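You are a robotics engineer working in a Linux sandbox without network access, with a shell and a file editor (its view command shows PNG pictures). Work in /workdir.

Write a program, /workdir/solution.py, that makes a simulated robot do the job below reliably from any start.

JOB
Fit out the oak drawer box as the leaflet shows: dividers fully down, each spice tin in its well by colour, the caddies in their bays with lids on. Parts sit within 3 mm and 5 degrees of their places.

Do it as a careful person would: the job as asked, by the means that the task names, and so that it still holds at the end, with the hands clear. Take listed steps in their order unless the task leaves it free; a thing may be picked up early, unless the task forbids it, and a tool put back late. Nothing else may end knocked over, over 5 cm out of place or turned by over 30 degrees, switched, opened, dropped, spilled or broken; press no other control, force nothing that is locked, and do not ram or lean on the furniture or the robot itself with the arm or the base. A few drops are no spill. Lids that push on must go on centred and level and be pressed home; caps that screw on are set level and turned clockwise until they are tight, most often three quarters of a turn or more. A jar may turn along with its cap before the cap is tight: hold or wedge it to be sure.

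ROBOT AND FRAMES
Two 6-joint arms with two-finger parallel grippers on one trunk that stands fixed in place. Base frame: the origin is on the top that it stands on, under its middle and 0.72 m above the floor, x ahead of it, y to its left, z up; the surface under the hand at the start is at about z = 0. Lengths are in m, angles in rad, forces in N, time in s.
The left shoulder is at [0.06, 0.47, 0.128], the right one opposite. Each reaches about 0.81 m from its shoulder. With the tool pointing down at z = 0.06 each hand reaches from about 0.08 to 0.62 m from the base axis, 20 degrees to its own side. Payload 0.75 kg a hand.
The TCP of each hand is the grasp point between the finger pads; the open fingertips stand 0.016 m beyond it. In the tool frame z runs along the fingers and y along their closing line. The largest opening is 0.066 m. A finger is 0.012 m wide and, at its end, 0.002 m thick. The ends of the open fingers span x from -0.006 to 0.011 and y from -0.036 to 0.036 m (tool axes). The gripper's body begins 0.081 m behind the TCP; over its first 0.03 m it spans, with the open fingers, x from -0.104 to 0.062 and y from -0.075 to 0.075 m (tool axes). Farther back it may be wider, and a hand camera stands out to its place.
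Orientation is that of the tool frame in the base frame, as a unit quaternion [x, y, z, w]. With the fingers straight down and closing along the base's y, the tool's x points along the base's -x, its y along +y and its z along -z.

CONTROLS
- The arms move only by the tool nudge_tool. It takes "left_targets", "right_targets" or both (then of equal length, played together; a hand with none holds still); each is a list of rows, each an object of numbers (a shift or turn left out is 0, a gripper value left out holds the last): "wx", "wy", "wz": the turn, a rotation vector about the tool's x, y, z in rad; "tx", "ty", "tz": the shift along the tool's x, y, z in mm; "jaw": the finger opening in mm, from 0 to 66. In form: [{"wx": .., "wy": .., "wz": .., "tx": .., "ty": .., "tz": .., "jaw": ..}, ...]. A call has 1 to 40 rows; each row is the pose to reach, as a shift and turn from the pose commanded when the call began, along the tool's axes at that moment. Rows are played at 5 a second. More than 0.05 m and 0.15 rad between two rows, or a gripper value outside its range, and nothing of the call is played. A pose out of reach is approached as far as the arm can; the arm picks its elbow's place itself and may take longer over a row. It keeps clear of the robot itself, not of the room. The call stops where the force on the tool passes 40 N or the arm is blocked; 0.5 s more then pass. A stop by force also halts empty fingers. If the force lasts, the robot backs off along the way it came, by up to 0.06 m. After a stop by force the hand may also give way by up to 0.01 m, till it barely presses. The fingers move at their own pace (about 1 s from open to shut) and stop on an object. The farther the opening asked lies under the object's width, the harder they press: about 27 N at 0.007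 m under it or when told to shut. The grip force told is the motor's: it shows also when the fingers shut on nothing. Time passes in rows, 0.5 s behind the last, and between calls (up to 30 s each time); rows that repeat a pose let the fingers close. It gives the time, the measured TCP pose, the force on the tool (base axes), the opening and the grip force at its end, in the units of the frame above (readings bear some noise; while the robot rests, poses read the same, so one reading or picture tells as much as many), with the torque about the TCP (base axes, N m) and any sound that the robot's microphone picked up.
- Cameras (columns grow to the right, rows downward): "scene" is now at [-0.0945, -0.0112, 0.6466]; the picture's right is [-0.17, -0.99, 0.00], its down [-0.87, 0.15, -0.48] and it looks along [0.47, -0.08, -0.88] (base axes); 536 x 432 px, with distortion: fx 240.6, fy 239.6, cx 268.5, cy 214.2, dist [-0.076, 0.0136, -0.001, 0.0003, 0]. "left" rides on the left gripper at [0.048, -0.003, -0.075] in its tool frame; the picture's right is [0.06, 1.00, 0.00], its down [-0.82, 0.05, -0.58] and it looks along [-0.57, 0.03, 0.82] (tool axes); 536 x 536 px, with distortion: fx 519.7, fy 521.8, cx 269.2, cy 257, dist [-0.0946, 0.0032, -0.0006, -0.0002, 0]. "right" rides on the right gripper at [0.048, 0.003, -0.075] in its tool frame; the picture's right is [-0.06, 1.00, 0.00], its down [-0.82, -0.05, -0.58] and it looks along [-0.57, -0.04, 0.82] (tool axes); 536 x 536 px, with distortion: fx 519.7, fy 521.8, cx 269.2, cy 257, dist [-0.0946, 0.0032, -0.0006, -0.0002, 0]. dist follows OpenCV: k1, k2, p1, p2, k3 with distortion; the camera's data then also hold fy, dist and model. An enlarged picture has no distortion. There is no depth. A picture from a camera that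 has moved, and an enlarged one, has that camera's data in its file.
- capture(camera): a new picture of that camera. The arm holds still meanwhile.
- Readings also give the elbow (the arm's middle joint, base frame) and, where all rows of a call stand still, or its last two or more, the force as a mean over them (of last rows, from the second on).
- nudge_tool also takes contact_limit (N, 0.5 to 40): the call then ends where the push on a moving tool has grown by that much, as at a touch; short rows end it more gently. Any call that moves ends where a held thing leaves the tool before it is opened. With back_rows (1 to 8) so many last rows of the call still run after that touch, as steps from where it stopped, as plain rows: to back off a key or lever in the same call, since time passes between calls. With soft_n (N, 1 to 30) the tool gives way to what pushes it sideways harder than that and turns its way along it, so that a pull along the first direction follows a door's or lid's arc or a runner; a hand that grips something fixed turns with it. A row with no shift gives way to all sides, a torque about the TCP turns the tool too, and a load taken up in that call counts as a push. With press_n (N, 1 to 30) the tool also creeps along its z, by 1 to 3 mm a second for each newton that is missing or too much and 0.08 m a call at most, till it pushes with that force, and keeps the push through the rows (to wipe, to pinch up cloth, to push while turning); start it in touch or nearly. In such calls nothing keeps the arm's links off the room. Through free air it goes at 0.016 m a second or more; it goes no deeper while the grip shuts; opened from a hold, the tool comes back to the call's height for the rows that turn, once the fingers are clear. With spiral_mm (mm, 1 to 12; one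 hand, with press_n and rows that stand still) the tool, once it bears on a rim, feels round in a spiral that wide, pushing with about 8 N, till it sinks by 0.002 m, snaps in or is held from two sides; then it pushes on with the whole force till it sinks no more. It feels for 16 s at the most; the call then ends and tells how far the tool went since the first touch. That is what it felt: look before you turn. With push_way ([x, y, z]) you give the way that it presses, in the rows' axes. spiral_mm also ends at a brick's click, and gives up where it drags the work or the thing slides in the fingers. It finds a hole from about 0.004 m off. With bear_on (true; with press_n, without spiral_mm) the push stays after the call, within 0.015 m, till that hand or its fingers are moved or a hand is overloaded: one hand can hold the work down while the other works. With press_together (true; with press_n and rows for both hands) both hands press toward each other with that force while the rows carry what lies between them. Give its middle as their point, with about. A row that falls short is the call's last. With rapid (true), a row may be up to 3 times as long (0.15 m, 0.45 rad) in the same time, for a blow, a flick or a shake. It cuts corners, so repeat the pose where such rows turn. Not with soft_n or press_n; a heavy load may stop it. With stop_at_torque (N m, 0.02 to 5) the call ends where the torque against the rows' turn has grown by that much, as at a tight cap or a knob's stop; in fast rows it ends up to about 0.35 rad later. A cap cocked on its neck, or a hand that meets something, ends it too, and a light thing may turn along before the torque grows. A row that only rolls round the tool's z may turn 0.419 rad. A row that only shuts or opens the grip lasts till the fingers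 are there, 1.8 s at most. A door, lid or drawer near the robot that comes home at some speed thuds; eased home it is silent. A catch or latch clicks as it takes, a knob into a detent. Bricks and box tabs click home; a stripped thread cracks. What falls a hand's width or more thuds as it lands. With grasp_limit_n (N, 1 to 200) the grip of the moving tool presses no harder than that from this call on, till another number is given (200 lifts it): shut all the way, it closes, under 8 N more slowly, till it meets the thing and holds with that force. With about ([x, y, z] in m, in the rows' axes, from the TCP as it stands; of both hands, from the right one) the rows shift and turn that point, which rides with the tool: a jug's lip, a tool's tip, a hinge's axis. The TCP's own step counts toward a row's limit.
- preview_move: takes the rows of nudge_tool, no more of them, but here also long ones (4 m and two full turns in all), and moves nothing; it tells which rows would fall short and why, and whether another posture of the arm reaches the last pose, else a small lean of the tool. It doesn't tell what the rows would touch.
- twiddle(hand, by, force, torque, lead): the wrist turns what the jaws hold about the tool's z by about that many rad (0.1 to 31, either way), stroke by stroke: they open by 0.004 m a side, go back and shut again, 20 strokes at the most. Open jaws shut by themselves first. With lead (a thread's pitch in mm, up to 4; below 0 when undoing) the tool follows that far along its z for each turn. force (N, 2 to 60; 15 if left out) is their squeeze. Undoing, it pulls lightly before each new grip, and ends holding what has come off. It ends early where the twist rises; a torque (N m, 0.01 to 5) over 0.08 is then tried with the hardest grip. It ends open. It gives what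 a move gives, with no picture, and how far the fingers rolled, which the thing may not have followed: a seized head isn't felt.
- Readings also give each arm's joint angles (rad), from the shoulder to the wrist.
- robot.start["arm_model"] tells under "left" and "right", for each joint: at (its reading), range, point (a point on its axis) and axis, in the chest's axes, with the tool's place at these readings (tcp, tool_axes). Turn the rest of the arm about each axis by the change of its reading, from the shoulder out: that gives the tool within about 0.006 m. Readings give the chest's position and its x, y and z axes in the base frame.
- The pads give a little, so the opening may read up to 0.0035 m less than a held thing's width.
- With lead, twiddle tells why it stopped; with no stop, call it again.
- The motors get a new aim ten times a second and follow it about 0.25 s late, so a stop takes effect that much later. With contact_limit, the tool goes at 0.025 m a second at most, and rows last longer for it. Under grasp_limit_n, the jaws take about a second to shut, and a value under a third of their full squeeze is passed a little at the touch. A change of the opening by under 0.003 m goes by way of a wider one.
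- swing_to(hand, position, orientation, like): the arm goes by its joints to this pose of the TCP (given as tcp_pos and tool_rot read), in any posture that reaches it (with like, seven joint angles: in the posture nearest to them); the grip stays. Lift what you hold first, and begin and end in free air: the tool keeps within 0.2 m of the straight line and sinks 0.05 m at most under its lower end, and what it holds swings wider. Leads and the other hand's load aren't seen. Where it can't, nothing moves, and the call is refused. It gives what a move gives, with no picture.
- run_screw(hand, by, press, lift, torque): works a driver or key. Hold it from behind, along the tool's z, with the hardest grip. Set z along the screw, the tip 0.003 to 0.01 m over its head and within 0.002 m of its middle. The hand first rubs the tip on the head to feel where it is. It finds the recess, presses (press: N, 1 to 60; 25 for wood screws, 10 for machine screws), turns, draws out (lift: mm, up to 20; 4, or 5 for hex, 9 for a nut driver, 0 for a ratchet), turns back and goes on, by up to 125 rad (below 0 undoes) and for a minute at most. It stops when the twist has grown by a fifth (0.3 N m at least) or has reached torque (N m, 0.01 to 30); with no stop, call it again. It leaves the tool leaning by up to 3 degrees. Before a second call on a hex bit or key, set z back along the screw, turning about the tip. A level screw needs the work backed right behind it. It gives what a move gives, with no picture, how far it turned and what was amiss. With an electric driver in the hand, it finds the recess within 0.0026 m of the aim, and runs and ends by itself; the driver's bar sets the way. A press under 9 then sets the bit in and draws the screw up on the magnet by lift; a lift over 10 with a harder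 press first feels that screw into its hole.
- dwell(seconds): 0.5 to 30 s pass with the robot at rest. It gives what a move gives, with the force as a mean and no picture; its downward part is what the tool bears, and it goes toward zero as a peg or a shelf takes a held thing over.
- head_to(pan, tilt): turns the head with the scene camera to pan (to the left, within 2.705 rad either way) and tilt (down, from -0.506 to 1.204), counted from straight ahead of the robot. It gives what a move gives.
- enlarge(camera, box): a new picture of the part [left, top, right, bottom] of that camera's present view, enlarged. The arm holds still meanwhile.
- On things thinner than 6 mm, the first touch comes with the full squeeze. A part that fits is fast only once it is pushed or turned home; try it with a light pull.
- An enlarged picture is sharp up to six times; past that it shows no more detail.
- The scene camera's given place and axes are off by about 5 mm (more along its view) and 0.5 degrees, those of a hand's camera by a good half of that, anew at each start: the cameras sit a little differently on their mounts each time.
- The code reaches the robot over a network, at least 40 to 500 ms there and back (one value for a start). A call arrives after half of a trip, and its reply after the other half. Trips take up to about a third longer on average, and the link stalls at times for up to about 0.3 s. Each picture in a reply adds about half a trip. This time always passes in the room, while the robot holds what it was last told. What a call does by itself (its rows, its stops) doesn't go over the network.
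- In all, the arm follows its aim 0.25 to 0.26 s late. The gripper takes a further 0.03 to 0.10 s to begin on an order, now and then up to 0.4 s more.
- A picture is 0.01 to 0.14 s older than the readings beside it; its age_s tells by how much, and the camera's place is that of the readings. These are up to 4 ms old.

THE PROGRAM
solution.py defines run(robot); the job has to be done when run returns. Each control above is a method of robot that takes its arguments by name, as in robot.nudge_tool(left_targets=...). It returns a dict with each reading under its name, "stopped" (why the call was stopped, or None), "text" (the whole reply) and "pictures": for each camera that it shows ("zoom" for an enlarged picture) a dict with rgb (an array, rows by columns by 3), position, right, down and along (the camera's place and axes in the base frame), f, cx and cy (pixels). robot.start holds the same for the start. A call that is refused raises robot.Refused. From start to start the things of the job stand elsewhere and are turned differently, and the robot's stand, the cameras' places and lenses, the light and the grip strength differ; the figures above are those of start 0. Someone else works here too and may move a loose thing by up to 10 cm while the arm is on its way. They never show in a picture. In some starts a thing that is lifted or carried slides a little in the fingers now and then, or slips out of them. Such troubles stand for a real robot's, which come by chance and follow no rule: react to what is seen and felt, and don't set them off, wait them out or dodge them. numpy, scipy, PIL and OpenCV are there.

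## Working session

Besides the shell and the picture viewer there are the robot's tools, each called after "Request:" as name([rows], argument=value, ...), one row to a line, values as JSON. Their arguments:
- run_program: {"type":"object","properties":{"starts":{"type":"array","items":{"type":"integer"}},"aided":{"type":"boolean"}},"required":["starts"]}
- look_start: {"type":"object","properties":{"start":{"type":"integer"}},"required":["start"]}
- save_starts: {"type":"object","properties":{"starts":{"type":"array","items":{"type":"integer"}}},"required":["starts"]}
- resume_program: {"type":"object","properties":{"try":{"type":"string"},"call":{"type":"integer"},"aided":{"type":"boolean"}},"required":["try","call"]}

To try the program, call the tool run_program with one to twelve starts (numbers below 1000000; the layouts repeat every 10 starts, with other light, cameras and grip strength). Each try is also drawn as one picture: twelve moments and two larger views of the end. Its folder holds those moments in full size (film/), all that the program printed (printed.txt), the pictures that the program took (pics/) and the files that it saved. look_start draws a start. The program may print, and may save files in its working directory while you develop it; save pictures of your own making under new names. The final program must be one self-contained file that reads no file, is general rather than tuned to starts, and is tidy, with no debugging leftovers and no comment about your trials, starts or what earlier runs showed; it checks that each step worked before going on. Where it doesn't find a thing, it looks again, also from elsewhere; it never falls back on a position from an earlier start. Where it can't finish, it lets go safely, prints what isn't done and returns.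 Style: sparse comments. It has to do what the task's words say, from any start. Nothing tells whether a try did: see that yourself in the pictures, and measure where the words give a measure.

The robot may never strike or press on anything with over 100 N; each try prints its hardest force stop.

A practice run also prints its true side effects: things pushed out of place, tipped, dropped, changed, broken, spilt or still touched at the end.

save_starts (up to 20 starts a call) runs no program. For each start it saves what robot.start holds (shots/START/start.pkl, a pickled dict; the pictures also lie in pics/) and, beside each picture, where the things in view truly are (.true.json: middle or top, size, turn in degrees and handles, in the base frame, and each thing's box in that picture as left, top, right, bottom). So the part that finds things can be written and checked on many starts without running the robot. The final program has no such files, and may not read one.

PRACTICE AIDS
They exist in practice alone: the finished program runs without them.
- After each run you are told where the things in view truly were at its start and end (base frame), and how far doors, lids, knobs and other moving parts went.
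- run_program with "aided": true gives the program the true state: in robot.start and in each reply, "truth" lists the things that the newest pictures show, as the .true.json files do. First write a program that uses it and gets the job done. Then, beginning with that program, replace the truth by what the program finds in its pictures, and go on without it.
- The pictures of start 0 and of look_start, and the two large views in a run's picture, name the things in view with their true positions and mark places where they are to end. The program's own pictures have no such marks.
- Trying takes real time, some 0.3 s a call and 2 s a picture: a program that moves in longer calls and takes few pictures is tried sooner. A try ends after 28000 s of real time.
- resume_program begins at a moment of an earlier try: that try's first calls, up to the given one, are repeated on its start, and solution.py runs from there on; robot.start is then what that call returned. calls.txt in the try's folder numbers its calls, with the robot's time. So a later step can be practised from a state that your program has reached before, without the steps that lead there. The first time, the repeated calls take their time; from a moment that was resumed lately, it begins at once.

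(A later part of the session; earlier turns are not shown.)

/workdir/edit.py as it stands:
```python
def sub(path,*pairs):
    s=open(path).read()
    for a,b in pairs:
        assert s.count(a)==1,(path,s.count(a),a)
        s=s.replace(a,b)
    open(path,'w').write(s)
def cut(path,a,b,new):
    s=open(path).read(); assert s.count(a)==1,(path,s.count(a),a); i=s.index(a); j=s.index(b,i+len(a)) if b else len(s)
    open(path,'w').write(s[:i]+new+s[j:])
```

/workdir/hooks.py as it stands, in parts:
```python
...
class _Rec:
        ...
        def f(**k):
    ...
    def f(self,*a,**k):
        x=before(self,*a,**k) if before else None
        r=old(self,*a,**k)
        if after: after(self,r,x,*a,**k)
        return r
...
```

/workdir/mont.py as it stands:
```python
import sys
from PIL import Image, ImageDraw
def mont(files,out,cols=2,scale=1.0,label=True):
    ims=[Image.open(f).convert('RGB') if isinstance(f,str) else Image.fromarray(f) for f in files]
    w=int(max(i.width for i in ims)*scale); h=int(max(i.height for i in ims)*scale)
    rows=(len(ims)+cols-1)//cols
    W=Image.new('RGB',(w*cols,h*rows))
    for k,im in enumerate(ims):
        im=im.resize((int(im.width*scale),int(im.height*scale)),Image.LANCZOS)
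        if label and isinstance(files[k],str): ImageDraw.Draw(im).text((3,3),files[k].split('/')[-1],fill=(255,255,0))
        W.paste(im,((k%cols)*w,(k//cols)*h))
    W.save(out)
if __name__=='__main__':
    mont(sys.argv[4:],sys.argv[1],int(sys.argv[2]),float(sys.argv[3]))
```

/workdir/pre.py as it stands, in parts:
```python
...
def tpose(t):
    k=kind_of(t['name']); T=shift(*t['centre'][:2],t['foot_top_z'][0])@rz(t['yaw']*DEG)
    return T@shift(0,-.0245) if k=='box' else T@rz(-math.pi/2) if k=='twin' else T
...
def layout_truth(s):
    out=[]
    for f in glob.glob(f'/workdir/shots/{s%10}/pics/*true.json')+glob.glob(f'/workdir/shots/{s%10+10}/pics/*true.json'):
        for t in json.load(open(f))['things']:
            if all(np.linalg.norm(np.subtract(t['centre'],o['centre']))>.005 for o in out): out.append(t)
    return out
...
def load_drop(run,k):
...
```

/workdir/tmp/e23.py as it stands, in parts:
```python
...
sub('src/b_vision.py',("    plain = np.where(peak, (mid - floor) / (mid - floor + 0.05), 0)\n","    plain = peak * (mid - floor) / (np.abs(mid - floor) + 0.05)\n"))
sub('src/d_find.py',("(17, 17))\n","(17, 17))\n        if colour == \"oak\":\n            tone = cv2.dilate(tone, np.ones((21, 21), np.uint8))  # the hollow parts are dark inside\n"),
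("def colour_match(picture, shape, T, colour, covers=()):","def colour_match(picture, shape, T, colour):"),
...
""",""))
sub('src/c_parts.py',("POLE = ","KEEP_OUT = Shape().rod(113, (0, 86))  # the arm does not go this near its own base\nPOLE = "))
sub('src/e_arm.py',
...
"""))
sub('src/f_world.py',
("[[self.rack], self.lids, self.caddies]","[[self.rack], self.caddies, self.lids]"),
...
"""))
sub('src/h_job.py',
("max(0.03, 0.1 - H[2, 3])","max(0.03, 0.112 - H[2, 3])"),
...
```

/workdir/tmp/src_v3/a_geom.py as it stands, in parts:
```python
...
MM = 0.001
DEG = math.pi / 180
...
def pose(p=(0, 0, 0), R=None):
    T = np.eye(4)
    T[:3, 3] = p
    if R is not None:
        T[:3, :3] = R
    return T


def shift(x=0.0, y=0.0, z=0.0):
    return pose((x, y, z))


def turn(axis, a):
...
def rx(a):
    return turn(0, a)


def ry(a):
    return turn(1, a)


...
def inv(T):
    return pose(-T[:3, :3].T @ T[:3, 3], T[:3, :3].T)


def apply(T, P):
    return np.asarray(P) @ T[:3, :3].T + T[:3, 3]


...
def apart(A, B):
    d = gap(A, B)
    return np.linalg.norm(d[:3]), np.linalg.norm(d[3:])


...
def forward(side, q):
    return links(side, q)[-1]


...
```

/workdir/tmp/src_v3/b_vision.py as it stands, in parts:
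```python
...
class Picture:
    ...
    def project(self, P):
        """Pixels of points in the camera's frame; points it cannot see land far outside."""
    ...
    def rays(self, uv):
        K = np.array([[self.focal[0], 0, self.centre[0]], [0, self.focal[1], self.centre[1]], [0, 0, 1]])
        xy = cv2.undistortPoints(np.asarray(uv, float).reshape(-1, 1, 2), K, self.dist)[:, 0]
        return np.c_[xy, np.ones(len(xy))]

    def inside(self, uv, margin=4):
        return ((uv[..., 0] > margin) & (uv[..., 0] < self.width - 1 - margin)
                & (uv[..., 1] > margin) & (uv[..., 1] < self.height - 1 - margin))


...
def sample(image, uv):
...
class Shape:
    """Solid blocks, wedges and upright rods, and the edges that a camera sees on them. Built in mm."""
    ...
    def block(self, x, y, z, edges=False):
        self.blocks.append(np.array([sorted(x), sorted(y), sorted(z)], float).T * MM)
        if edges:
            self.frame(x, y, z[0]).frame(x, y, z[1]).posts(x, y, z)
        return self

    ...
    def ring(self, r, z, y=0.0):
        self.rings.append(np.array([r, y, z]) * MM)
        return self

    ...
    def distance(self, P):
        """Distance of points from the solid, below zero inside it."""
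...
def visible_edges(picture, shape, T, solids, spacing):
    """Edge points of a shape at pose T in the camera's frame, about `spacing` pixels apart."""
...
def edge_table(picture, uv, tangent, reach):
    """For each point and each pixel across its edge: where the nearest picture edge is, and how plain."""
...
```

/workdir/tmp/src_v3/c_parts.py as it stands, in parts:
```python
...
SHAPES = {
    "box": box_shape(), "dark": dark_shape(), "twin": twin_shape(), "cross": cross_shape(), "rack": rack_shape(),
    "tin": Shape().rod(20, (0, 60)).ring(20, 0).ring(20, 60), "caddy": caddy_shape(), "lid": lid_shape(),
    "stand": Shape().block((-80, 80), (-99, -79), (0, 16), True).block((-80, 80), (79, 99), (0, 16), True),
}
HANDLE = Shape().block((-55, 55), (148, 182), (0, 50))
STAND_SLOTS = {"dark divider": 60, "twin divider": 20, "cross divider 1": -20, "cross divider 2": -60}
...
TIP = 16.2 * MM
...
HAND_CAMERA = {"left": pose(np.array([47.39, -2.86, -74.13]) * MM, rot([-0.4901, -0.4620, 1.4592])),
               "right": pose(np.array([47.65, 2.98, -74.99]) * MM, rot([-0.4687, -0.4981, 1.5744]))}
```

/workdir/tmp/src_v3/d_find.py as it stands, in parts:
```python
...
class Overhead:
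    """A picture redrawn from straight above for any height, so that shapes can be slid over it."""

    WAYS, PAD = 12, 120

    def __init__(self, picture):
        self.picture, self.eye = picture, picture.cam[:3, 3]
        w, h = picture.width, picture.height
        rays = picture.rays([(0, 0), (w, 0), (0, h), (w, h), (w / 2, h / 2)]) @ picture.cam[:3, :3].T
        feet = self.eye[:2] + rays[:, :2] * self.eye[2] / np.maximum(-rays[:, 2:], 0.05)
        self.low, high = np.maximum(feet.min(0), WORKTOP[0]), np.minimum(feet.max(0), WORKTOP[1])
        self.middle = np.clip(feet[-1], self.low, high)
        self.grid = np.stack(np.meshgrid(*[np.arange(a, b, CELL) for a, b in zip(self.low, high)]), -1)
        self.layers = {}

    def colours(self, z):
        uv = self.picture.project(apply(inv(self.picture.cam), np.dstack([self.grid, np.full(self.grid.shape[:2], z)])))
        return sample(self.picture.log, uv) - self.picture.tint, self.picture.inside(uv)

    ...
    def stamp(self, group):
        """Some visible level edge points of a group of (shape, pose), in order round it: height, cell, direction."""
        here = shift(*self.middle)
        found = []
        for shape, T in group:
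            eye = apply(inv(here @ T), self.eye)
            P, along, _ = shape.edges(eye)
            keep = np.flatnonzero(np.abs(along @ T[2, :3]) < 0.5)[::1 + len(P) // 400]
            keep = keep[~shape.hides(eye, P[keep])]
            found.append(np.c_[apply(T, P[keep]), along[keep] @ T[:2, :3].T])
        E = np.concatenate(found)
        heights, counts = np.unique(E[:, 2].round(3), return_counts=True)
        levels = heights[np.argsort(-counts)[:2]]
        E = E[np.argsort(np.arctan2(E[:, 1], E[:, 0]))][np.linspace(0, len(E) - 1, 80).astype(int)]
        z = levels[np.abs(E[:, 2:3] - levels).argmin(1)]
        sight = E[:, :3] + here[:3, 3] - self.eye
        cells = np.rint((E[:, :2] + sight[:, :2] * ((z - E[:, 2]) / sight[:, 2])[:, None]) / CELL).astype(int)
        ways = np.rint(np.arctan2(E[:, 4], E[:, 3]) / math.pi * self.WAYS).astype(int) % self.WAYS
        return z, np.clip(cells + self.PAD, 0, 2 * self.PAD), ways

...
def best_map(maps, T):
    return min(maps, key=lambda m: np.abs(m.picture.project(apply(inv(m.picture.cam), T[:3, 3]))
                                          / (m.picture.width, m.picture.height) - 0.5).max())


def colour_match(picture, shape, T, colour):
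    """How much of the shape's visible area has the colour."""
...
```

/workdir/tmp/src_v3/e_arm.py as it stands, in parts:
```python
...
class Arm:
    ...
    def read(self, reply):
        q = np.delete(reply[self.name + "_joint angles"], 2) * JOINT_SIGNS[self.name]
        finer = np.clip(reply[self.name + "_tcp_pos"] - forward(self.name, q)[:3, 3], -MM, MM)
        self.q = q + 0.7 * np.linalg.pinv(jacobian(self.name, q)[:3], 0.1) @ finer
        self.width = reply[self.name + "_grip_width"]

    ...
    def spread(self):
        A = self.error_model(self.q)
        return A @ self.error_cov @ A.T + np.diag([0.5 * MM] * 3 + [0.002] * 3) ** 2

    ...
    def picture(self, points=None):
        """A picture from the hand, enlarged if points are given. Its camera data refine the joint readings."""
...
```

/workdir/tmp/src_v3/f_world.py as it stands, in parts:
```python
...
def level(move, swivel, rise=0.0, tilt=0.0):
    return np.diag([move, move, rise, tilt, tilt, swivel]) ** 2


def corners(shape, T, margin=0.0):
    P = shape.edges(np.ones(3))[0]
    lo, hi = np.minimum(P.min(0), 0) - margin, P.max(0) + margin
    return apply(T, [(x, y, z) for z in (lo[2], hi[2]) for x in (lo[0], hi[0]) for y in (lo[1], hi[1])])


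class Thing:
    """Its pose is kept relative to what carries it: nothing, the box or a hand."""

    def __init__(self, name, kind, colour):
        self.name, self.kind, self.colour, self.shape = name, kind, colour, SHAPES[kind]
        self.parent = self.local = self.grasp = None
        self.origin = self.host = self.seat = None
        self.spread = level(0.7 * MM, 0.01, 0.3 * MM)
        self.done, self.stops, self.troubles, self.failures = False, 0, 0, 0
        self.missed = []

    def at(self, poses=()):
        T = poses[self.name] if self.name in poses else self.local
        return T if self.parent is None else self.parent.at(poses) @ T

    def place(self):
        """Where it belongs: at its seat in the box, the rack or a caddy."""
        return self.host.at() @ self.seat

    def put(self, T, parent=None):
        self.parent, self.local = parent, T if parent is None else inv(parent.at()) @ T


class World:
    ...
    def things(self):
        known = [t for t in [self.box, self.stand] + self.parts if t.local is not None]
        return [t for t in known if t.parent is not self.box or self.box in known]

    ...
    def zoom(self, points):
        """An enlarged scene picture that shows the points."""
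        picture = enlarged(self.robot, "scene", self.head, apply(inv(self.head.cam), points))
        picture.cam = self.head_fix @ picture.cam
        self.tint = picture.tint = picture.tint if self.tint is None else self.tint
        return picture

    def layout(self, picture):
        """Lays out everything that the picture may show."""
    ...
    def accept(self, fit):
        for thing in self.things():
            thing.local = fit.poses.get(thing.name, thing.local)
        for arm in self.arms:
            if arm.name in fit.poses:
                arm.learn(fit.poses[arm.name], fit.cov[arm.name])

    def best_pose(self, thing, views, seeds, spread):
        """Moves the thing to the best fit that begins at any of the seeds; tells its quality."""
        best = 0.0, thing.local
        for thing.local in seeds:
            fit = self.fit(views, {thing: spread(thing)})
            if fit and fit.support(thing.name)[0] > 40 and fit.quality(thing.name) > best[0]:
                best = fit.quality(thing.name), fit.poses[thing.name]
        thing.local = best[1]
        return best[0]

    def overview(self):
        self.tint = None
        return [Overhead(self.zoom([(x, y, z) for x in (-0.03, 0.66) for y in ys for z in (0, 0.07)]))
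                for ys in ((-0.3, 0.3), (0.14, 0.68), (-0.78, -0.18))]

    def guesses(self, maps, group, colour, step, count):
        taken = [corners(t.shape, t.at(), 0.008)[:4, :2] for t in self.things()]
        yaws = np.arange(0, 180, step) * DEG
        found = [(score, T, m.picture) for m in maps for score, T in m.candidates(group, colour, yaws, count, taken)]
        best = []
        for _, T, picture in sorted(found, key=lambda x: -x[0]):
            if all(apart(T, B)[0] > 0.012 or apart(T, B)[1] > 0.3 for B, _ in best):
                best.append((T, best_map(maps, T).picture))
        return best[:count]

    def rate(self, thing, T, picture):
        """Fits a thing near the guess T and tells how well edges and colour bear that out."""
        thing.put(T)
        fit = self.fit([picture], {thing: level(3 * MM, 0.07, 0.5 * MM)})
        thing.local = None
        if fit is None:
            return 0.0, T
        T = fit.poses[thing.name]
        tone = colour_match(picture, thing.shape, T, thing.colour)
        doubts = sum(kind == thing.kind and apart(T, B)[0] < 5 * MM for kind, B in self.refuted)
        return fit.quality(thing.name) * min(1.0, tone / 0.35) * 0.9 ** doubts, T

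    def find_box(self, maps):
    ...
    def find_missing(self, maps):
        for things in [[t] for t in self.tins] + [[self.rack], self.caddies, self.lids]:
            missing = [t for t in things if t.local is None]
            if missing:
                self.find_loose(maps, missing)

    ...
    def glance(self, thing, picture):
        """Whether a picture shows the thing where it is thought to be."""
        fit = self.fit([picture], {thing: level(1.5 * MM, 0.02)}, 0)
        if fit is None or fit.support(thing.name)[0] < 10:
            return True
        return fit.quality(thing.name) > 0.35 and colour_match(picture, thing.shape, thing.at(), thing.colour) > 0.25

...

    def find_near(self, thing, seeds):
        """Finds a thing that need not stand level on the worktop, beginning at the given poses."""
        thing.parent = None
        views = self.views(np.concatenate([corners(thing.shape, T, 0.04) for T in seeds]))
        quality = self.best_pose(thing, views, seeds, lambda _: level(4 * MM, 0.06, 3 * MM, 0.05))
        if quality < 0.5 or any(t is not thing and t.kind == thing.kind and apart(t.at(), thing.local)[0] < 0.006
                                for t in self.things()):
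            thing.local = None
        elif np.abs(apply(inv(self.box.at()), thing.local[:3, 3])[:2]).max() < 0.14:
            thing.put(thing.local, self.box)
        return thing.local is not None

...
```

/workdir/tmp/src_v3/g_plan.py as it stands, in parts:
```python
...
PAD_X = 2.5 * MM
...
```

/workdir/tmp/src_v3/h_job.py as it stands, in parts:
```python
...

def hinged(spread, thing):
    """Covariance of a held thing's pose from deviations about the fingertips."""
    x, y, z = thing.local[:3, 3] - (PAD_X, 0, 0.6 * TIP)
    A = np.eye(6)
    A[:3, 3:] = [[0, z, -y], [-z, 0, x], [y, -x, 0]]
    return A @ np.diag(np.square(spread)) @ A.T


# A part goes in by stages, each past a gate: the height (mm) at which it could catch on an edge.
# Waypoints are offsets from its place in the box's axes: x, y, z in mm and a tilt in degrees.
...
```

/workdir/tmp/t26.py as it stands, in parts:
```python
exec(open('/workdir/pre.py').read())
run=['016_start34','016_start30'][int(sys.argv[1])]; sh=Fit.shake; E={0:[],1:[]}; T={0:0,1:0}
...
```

View /workdir/tmp/a.png

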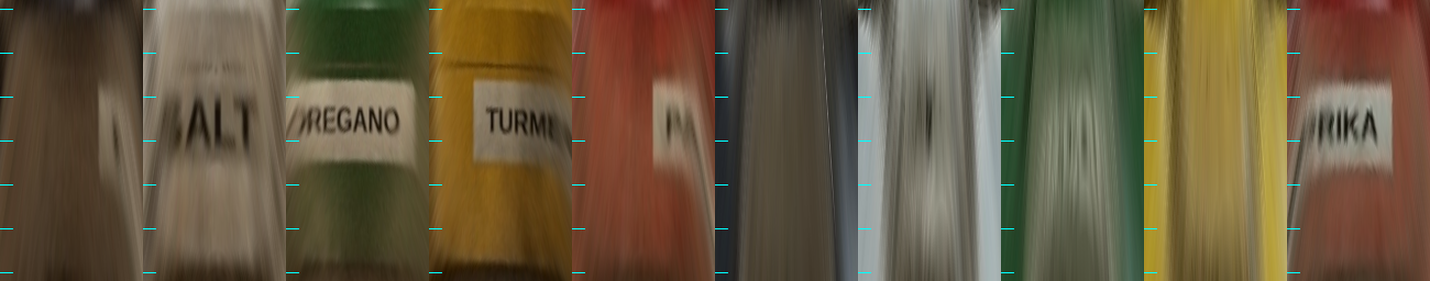

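```bash
cd /workdir; grep -A3 -E "^def (yaw_of|apart|pose|shift)\(" src/a_geom.py; python - <<'E'
from edit import *
sub('src/c_parts.py',
('''(0, 16), True).block((-80, 80), (79, 99), (0, 16), True),
}
''','''(0, 18), True).block((-80, 80), (79, 99), (0, 18), True),
}
CLOSE_UP = {**SHAPES, "tin": Shape().ring(20, 47.3)}  # the seam of a tin's cap tells its top
'''))
sub('src/d_find.py',
('''    """A picture redrawn from straight above for any height, so that shapes can be slid over it."""
''','''    """A picture redrawn from straight above for any height, so that shapes can be slid over it.

    Edges at the ignored pixels do not count.
    """
'''),
('''    def __init__(self, picture):
        self.picture, self.eye = picture, picture.cam[:3, 3]
        w, h = picture.width, picture.height
''','''    def __init__(self, picture, ignored=()):
        self.picture, self.eye = picture, picture.cam[:3, 3]
        w, h = picture.width, picture.height
        self.counts = np.pad(np.ones((h - 10, w - 10), np.float32), 5)
        for u, v in ignored:
            cv2.circle(self.counts, (round(u), round(v)), round(picture.focal[0] / 300), 0.3, -1)
'''),
('''- self.picture.tint, self.picture.inside(uv)''','''- self.picture.tint, sample(self.counts, uv)'''),
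('''np.unique(E[:, 2].round(3), return_counts=True)''','''np.unique(np.rint(E[:, 2] / 0.006) * 0.006, return_counts=True)'''),
)
sub('src/f_world.py',
('''class Thing:
''','''def pivoted(deviations, offset, axes):
    """Covariance of a pose that shifts along the axes and turns about a pivot, from which it lies at the offset."""
    x, y, z = offset
    A = np.kron(np.eye(2), axes)
    A[:3, 3:] = [[0, z, -y], [-z, 0, x], [y, -x, 0]] @ axes
    return A @ np.diag(np.square(deviations)) @ A.T


def tumbled(thing, scale=1.0):
    """Covariance of the pose of a thing that need not stand level."""
    T = thing.local
    deviations = np.array([3 * MM, 4 * MM, 3 * MM, 0.04, 0.15, 0.05]) * scale
    return pivoted(deviations, T[:3, 3] - corners(thing.shape, T).mean(0), T[:3, :3])


def standing(_):
    return level(3 * MM, 0.07, 0.5 * MM)


def resting(shape, R):
    """The pose of a shape that is turned by R and lies on the worktop, centred on the origin."""
    P = corners(shape, R)
    return shift(*-P.mean(0)[:2], -P[:, 2].min()) @ R


def about_middle(shape, R):
    middle = pose(corners(shape, np.eye(4)).mean(0))
    return middle @ R @ inv(middle)


def flips(kind):
    """The turns that hardly change a part's outline."""
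    half = [turn(axis, math.pi) for axis in (1, 0, 2)]
    turns = {"caddy": [ry(a * DEG) for a in (90, 180, 270)], "tin": half[:1], "lid": [], "rack": []}.get(kind, half)
    return [about_middle(SHAPES[kind], R) for R in [np.eye(4)] + turns]


def core(shape):
    """Points well inside a solid."""
    lo, hi = corners(shape, np.eye(4))[[0, -1]]
    P = np.random.default_rng(0).uniform(lo, hi, (8000, 3))
    return P[shape.distance(P) < -2 * MM][:400]


class Thing:
'''),
('''        self.missed = []
''','''        self.missed = []
        self.ways = []  # after a fall: each of its flips with the evidence for it
'''),
('''    def guesses(self, maps, group, colour, step, count):
        taken = [corners(t.shape, t.at(), 0.008)[:4, :2] for t in self.things()]
''','''    def guesses(self, maps, group, colour, step, count, anywhere=False):
        taken = [corners(t.shape, t.at(), 0.008)[:, :2] for t in self.things() if not anywhere]
'''),
('''    def rate(self, thing, T, picture):''','''    def rate(self, thing, T, picture, spread=standing):'''),
('''{thing: level(3 * MM, 0.07, 0.5 * MM)})''','''{thing: spread(thing)})'''),
)
cut('src/f_world.py','    def find_near(self',None,'''    def overlap(self, thing, T):
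        """The share of a thing at T that would be inside others."""
        P = apply(T, core(thing.shape))
        solids = [(t.shape, t.at()) for t in self.things() if t is not thing] + self.fixtures
        return np.any([shape.distance(apply(inv(S), P)) < 0 for shape, S in solids], 0).mean()

    def landed(self, thing, T):
        """The lowest pose with room for the thing on the scene camera's line of sight to T."""
        sight = self.head.cam[:3, 3] - corners(thing.shape, T).mean(0)
        poses = (pose(sight / sight[2] * z * MM) @ T for z in range(0, 76, 3))
        return next((B for B in poses if self.overlap(thing, B) < 0.015), T)

    def known_edges(self, picture):
        solids = [item[1:] for item in self.layout(picture)[1]({})]
        return np.concatenate([visible_edges(picture, shape, T, solids, 2)[1] for shape, T, _ in solids])

    def evidence(self, thing, picture, poses):
        """How strongly the picture's edges speak for a fitted pose."""
        items = self.layout(picture)[1](poses)
        for T in (T for name, _, T, _ in items if name == thing.name):
            _, uv, tangent, _ = visible_edges(picture, CLOSE_UP[thing.kind], T, [item[1:] for item in items], 2)
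            if len(uv):
                _, miss, plain = edge_table(picture, uv, tangent, 4)
                return (plain[:, 5] / (1 + (miss[:, 5] / 1.8) ** 2) - 0.3).sum()
        return 0.0

    def tell_way_up(self, thing, views):
        """Weighs a fallen thing's flips against each other; False if another than before has won."""
        T, fitted = thing.local, []
        for way in thing.ways:
            thing.local = T @ way[0]
            fit = self.fit(views, {thing: tumbled(thing, 0.3)}, 0)
            fitted.append(fit.poses[thing.name] if fit else thing.local)
            way[1] += sum(self.evidence(thing, view, {thing.name: fitted[-1]}) for view in views)
        best = int(np.argmax([votes for _, votes in thing.ways]))
        thing.local = fitted[best]
        thing.ways = [[inv(thing.ways[best][0]) @ F, votes] for F, votes in thing.ways[best:] + thing.ways[:best]]
        return best == 0

    def fallen_guesses(self, thing, last, maps):
        shape = thing.shape
        pictures = [m.picture for m in maps] + [self.zoom(corners(shape, shift(z=-last[2, 3]) @ last, 0.08))]
        maps = [Overhead(picture, self.known_edges(picture)) for picture in pictures]
        rolls = {"tin": (0, 90), "caddy": (0, 45, 90, 180, 270), "lid": (0,), "rack": (0,)}.get(thing.kind, range(0, 180, 30))
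        seeds = [shift(z=min(0.0, z * MM - last[2, 3])) @ last for z in (6, 21, 32, 50, 62)]
        seeds += [thing.origin] * (thing.origin is not None)
        for R in [ry(a * DEG) for a in rolls] + [rx(90 * DEG), rx(-90 * DEG)] * (thing.kind == "caddy"):
            rest, step = resting(shape, R), 3 if thing in self.dividers + [self.rack] else 9
            seeds += [self.landed(thing, T @ rest) for T, _ in self.guesses(maps, [(shape, rest)], thing.colour, step, 5, True)]
        rated = [self.rate(thing, T, best_map(maps, T).picture, tumbled) for T in seeds]
        rated = [(score - 0.3 * apart(T, last)[0], T) for score, T in rated if self.overlap(thing, T) < 0.1]
        return [T for _, T in sorted(rated, key=lambda x: -x[0])]

    def find_fallen(self, thing, last, maps):
        """Finds a thing that may lie any way up, also on others."""
        seeds, best = self.fallen_guesses(thing, last, maps)[:10], (0.42, None)
        for _ in range(3):
            if not seeds or best[0] > 0.55:
                break
            area = corners(thing.shape, seeds[0], 0.04)
            near = [np.linalg.norm(corners(thing.shape, T).mean(0) - area.mean(0)) < 0.05 for T in seeds]
            here = [T @ F for T, n in zip(seeds, near) if n for F in flips(thing.kind)]
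            seeds = [T for T, n in zip(seeds, near) if not n]
            views = self.views(area)
            quality = self.best_pose(thing, views, here, tumbled)
            if quality > best[0] and self.overlap(thing, thing.local) < 0.1:
                quality *= min(1.0, colour_match(views[0], thing.shape, thing.local, thing.colour) / 0.2)
                best = max(best, (quality, thing.local), key=lambda x: x[0])
        thing.local = best[1]

    def refresh(self, lost=None):
        """Looks over the worktop and finds again whatever has moved, above all the lost thing."""
        gone = {lost: lost.at()} if lost else {}
        if lost:
            lost.parent = lost.local = None
        maps = self.overview()
        fit = self.fit([self.zoom(corners(self.box.shape, self.box.local, 0.01))], {self.box: level(3 * MM, 0.02)}, 2)
        if fit and fit.quality("box") > 0.45:
            self.accept(fit)
        else:
            self.find_box(maps)
        for thing in self.things():
            loose = thing in self.parts and thing.parent is None and thing not in self.dividers
            if loose and not self.glance(thing, best_map(maps, thing.at()).picture):
                gone[thing], thing.local = thing.local, None
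        self.find_missing(maps)
        for thing, last in gone.items():
            if thing.local is None:
                self.find_fallen(thing, last, maps)
            if thing.local is not None and (thing is lost or thing.local[2, 2] < 0.95):
                self.after_fall(thing, last)

    def after_fall(self, thing, last):
        """Settles which way up a thing has come to lie; the less it would have had to turn, the likelier."""
        axes = [1, 2] if thing in self.dividers else [2]
        thing.ways = [[F, 2.5 * np.sum(((thing.local @ F) * last)[:3, axes])] for F in flips(thing.kind)]
        self.tell_way_up(thing, self.views(corners(thing.shape, thing.local, 0.02)))
        if np.abs(apply(inv(self.box.at()), thing.local[:3, 3])[:2]).max() < 0.14:
            thing.put(thing.local, self.box)
''')
cut('src/h_job.py','def hinged(','# A part goes','''def hinged(spread, thing):
    """Covariance of a held thing's pose from deviations about the fingertips."""
    return pivoted(spread, thing.local[:3, 3] - (PAD_X, 0, 0.6 * TIP), np.eye(3))


''')
E
cat >> pre.py <<'E'
class DropRobot(FakeRobot):
    """serves zooms by re-projecting the stored pictures of a drop"""
    def __init__(s,w,d): s.w=w; s.d=d
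    def enlarge(s,camera,box):
        w,d=s.w,s.d
        if camera=='scene': W=w.head; src=[p for p in d['maps']+d['views']+d['close'] if not p.carrier]; cam=inv(w.head_fix)@src[0].cam
        else: a=w.N[camera]; W=a.wide; src=[p for p in d['views'] if p.carrier is a]; cam=forward(camera,a.q)@HAND_CAMERA[camera]
        k=536/(box[2]-box[0]); c=W.rays([((box[0]+box[2])/2,(box[1]+box[3])/2)])[0]; f=W.focal[0]*k; h=W.height
        o=dict(position=cam[:3,3],right=cam[:3,0],down=cam[:3,1],along=cam[:3,2],f=f,cx=268-c[0]*f,cy=h/2-c[1]*f)
        u,v=np.meshgrid(np.arange(536)+.5,np.arange(h)+.5); R=np.dstack([(u-o['cx'])/f,(v-o['cy'])/f,1+0*u]); im=np.zeros((h,536,3),np.uint8)
        for i,P in enumerate(sorted(src,key=lambda z:z.focal[0])):
            uv=P.project(R); m=P.inside(uv,0)|(i==0); im[m]=sample(P.rgb,uv)[m]
        o['rgb']=im; return dict(pictures=dict(zoom=o))
E
cat > tmp/t30.py <<'E'
exec(open('/workdir/pre.py').read())
import sys,time
from mont import mont
cases=[(f.split('/')[-2],int(f[-5])) for f in sorted(glob.glob('/workdir/runs/021*/d?.pkl'))]
part=int(sys.argv[1]); sel=os.environ.get('SEL')
n=0
for run,k in cases:
    w,t,d=load_drop(run,k); tr=d['truth']
    if sel and f'{run[-2:]}.{k}' not in sel.split(): continue
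    if not sel and (t.kind=='lid' or t.kind=='tin' and k%2==0): continue
    n+=1
    if n%2!=part: continue
    w.robot=R=DropRobot(w,d)
    have=[p.carrier for p in d['views']]
    for a in w.arms: a.robot=R
    ov=w.views; w.views=lambda area:[v for v in ov(area) if v.carrier in have]
    w.parts=[x for x in w.parts if x.local is not None or x is t]
    for g in('tins','caddies','lids'): setattr(w,g,[x for x in getattr(w,g) if x in w.parts])
    t.put(d['last']); t0=time.time(); q=[]
    ob=w.best_pose; w.best_pose=lambda *a:q.append(ob(*a)) or q[-1]
    w.refresh(t)
    s=f"{run[-2:]}.{k} {t.name[:7]:7} true {tr and np.round(np.array(tr[0]['foot_top_z'])*1e3)} q{np.round(q,2)} "
    if t.local is not None:
        C=corners(t.shape,t.at()); b=[x for x in layout_truth(int(run[-2:])) if 'box' in x['name']][0]; c=apply(tpose(b)@inv(w.box.at()),C.mean(0))
        s+=f"err {tr and np.round((c-tr[0]['centre'])*1e3)} z {C[:,2].min()*1e3:.0f} {C[:,2].max()*1e3:.0f} up {np.round(t.at()[:3,2],1)} y.{(t.at()*d['last'])[:3,1].sum():.1f} ways {np.round([v-t.ways[0][1] for _,v in t.ways[1:]])}"
    print(s,'%.0fs'%(time.time()-t0),flush=True)
E
cat p2.sh; grep -n "^import\|^from" dev.py; sed -i '1i import os' tmp/t30.py; timeout 560 ./p2.sh tmp/t30.py
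```

```text
def pose(p=(0, 0, 0), R=None):
    T = np.eye(4)
    T[:3, 3] = p
    if R is not None:
--
def shift(x=0.0, y=0.0, z=0.0):
    return pose((x, y, z))


--
def apart(A, B):
    d = gap(A, B)
    return np.linalg.norm(d[:3]), np.linalg.norm(d[3:])

--
def yaw_of(T):
    return math.atan2(T[1, 0] - T[0, 1], T[0, 0] + T[1, 1])


#!/bin/sh
cd /workdir; (python $1 0 > tmp/o1.txt 2>&1 & python $1 1 > tmp/o2.txt 2>&1; wait); cat tmp/o1.txt tmp/o2.txt | sort -n -s
1:import pickle, json, time, sys, glob
2:import numpy as np, cv2
Traceback (most recent call last):
  File "/workdir/tmp/t30.py", line 22, in <module>
    w.refresh(t)
    ~~~~~~~~~^^^
  File "/workdir/src/f_world.py", line 368, in refresh
    self.find_fallen(thing, last, maps)
    ~~~~~~~~~~~~~~~~^^^^^^^^^^^^^^^^^^^
  File "/workdir/src/f_world.py", line 335, in find_fallen
    seeds, best = self.fallen_guesses(thing, last, maps)[:10], (0.42, None)
                  ~~~~~~~~~~~~~~~~~~~^^^^^^^^^^^^^^^^^^^
  File "/workdir/src/f_world.py", line 322, in fallen_guesses
    maps = [Overhead(picture, self.known_edges(picture)) for picture in pictures]
                              ~~~~~~~~~~~~~~~~^^^^^^^^^
  File "/workdir/src/f_world.py", line 294, in known_edges
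    return np.concatenate([visible_edges(picture, shape, T, solids, 2)[1] for shape, T, _ in solids])
                           ~~~~~~~~~~~~~^^^^^^^^^^^^^^^^^^^^^^^^^^^^^^
  File "/workdir/src/b_vision.py", line 180, in visible_edges
    P, along, tag = shape.edges(inv(T)[:3, 3])
                    ~~~~~~~~~~~^^^^^^^^^^^^^^^
  File "/workdir/src/b_vision.py", line 118, in edges
    E = np.concatenate(parts)
ValueError: need at least one array to concatenate
Traceback (most recent call last):
  File "/workdir/tmp/t30.py", line 22, in <module>
    w.refresh(t)
    ~~~~~~~~~^^^
  File "/workdir/src/f_world.py", line 368, in refresh
    self.find_fallen(thing, last, maps)
    ~~~~~~~~~~~~~~~~^^^^^^^^^^^^^^^^^^^
  File "/workdir/src/f_world.py", line 335, in find_fallen
    seeds, best = self.fallen_guesses(thing, last, maps)[:10], (0.42, None)
                  ~~~~~~~~~~~~~~~~~~~^^^^^^^^^^^^^^^^^^^
  File "/workdir/src/f_world.py", line 322, in fallen_guesses
    maps = [Overhead(picture, self.known_edges(picture)) for picture in pictures]
                              ~~~~~~~~~~~~~~~~^^^^^^^^^
  File "/workdir/src/f_world.py", line 294, in known_edges
    return np.concatenate([visible_edges(picture, shape, T, solids, 2)[1] for shape, T, _ in solids])
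                           ~~~~~~~~~~~~~^^^^^^^^^^^^^^^^^^^^^^^^^^^^^^
  File "/workdir/src/b_vision.py", line 180, in visible_edges
    P, along, tag = shape.edges(inv(T)[:3, 3])
                    ~~~~~~~~~~~^^^^^^^^^^^^^^^
  File "/workdir/src/b_vision.py", line 118, in edges
    E = np.concatenate(parts)
ValueError: need at least one array to concatenate
60.3 yellow  true [ 0. 60.] q[] err [ 2.  1. -0.] z -0 60 up [-0.  0.  1.] y.1.0 ways [-20.] 1s
```

```bash
cd /workdir; python - <<'E'
from edit import *
sub('src/f_world.py',('''        return np.concatenate([visible_edges(picture, shape, T, solids, 2)[1] for shape, T, _ in solids])''',
'''        return [p for shape, T, _ in solids if shape in SHAPES.values() for p in visible_edges(picture, shape, T, solids, 2)[1]]'''))
E
export OMP_NUM_THREADS=1 OPENBLAS_NUM_THREADS=1; timeout 560 ./p2.sh tmp/t30.py | sed 's/  */ /g; s/\[ /[/g; s/\.\([] ]\)/\1/g; s/-0\([] ]\)/0\1/g'| cut -c1-150
```

```text
60.1 caddy 1 true [0 56] q[0.41 0.4 0.36] 10s
60.3 yellow true [0 60] q[] err [2 1 0] z 0 60 up [0 0 1] y.1.0 ways [-20] 1s
62.1 dark di true [6 46] q[0.58] err [3 -2 6] z 11 53 up [0 0 1] y.1.0 ways [-36 -39 -32] 12s
62.2 twin di true [18 58] q[0.5 0.46] err [5 0 6] z 23 66 up [0 -0.2 1 ] y.1.0 ways [-54 -67 -13] 13s
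62.3 caddy 1 true [0 54] q[] err [4 -1 0] z 0 54 up [0 0 1] y.1.0 ways [-82 -79 -105] 1s
62.5 white t true [0 60] q[] err [0 0 0] z -1 61 up [0 0 1] y.1.0 ways [-49] 2s
63.1 dark di true [2 10] q[0.54 0.33 0.33 0.18] err [5 0 2] z 2 15 up [0 -1 0] y.1.0 ways [-16 -54 -5] 17s
63.2 twin di true [18 26] q[0.41 0.4 0.3 0.17] 16s
63.3 caddy 2 true [0 54] q[0.36 0.34 0.28 0.26] err [1 1 -1] z -1 53 up [0 0 1] y.1.0 ways [-69 -41 -91] 13s
64.1 dark di true [2 10] q[0.6] err [-1 1 1] z 2 11 up [0 1 0] y.1.0 ways [-38 -8 -46] 11s
64.2 twin di true [18 58] q[0.41 0.35 0.37] 11s
64.3 caddy 1 true [0 54] q[] err [-3 2 0] z 0 54 up [0 0 1] y.1.0 ways [-140 -48 -132] 2s
64.5 red tin true [0 60] q[] err [0 2 0] z 0 60 up [0 0 1] y.1.0 ways [-24] 1s
65.1 dark di true [6 46] q[0.56] err [3 0 -4] z 1 42 up [0 0 1] y.1.0 ways [-24 -31 -23] 12s
65.2 twin di true [] q[0.39 0.5 0.33] err [] z 13 54 up [0 0.3 -0.9] y.1.0 ways [-7 -27 -18] 13s
65.3 caddy 1 true [0 54] q[] err [1 -1 -1] z -1 53 up [0 0 1] y.1.0 ways [-232 -135 -165] 2s
65.4 caddy 2 true [0 56] q[0.44 0.28 0.44] err [3 1 -4] z -4 52 up [0.9 0.4 0 ] y.1.0 ways [-36 -70 -109] 9s
65.5 white t true [0 60] q[] err [-2 0 0] z 0 60 up [0 0 1] y.1.0 ways [-28] 1s
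65.7 black t true [-8 48] q[0.41 0.23 0.2 ] 5s
66.1 dark di true [6 46] q[0.56] err [1 1 0] z 5 46 up [0 0 1] y.1.0 ways [-36 -43 -44] 12s
66.2 twin di true [18 26] q[0.48 0.33] err [1 1 1] z 17 28 up [0.1 -1 0 ] y.1.0 ways [-91 -99 -38] 12s
66.3 caddy 1 true [0 54] q[] err [1 1 0] z -1 54 up [0 0 1] y.1.0 ways [-148 -63 -125] 1s
66.4 caddy 2 true [0 54] q[] err [1 1 -1] z -2 53 up [0 0 1] y.0.7 ways [-249 -180 -219] 1s
66.5 red tin true [0 60] q[] err [0 0 -1] z -1 60 up [0 0 1] y.1.0 ways [-22] 1s
66.7 green t true [0 60] q[] err [1 1 0] z 0 60 up [0 0 1] y.1.0 ways [-13] 1s
68.1 dark di true [18 26] q[0.54 0.35] err [0 -1 4] z 18 34 up [-0.1 1 0 ] y.1.0 ways [-26 -3 -31] 12s
68.2 twin di true [6 46] q[0.32 0.49] err [1 -1 8] z 13 54 up [0 -0.1 1 ] y.1.0 ways [-32 -62 -56] 12s
68.3 caddy 1 true [0 54] q[] err [2 -1 -1] z -1 54 up [0 0 1] y.0.8 ways [-70 -47 -104] 1s
68.4 caddy 2 true [0 73] q[] err [172 -67 -10] z -1 54 up [0 0 1] y.0.7 ways [-81 -54 -133] 1s
68.5 red tin true [0 60] q[] err [-1 -1 -1] z -1 60 up [0 0 1] y.1.0 ways [-18] 1s
68.7 white t true [0 60] q[] err [-3 0 0] z 0 61 up [0 0 1] y.1.0 ways [-36] 1s
69.1 dark di true [5 61] q[0.52] err [5 -1 2] z 7 63 up [0.1 0 1 ] y.1.0 ways [-47 -49 -49] 12s
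69.2 twin di true [18 58] q[0.44 0.23 0.42] err [5 0 5] z 23 64 up [0 0 1] y.1.0 ways [-92 -100 -19] 13s
69.3 caddy 1 true [0 56] q[] err [4 -1 -2] z -2 54 up [0 0 1] y.1.0 ways [-165 -73 -125] 2s
69.4 caddy 2 true [0 54] q[] err [6 0 -1] z -1 53 up [0 0 1] y.1.0 ways [-188 -99 -232] 1s
69.5 white t true [0 60] q[] err [-2 1 0] z 0 60 up [0 0 1] y.1.0 ways [-28] 1s
69.7 black t true [0 60] q[] err [-2 1 1] z 0 61 up [0 0 1] y.1.0 ways [-56] 1s
```

```bash
cd /workdir; python - <<'E'
exec(open('pre.py').read())
from mont import mont
ims=[]
for s,k in ((69,3),(60,1),(65,7),(65,4),(68,4)):
    w,t,d=load_drop(f'021_start{s}',k); p=(d['close'] or d['views'])[0]; ims.append((255*(p.rgb/255)**.75).astype(np.uint8)[40:400,90:450])
mont(ims,'tmp/a.png',5,.8)
E
```

```text
(no output)
```

View /workdir/tmp/a.png

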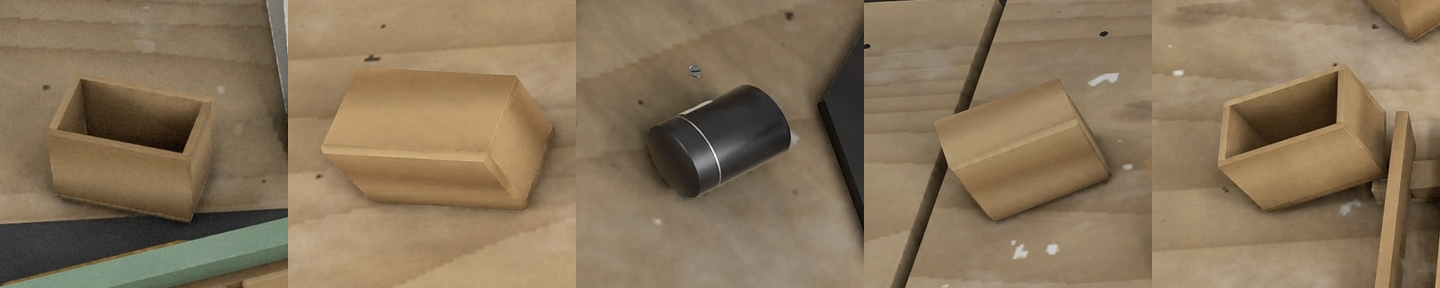

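```bash
cd /workdir; python - <<'E'
exec(open('pre.py').read())
from mont import mont
ims=[]
for s,k,m in ((65,4,1),(65,2,0),(63,2,0),(65,7,2)):
    a=load_drop(f'021_start{s}',k)[2]['maps'][m]; b=load_drop(f'021_start{s}',k-1)[2]['maps'][m]
    d=cv2.GaussianBlur(a.log-b.log,(0,0),1.2); d-=np.median(d.reshape(-1,3),0); d=np.abs(d).max(2); print(np.percentile(d,[50,90,95]),a.centre-b.centre)
    ims.append(np.dstack([np.clip(d*1500,0,255).astype(np.uint8)]*3))
mont(ims,'tmp/a.png',4,.7)
E
```

```text
[0.01 0.02 0.04] [0. 0.]
[0.01 0.02 0.04] [0. 0.]
[0.01 0.02 0.03] [0. 0.]
[0.01 0.04 0.08] [0. 0.]
```

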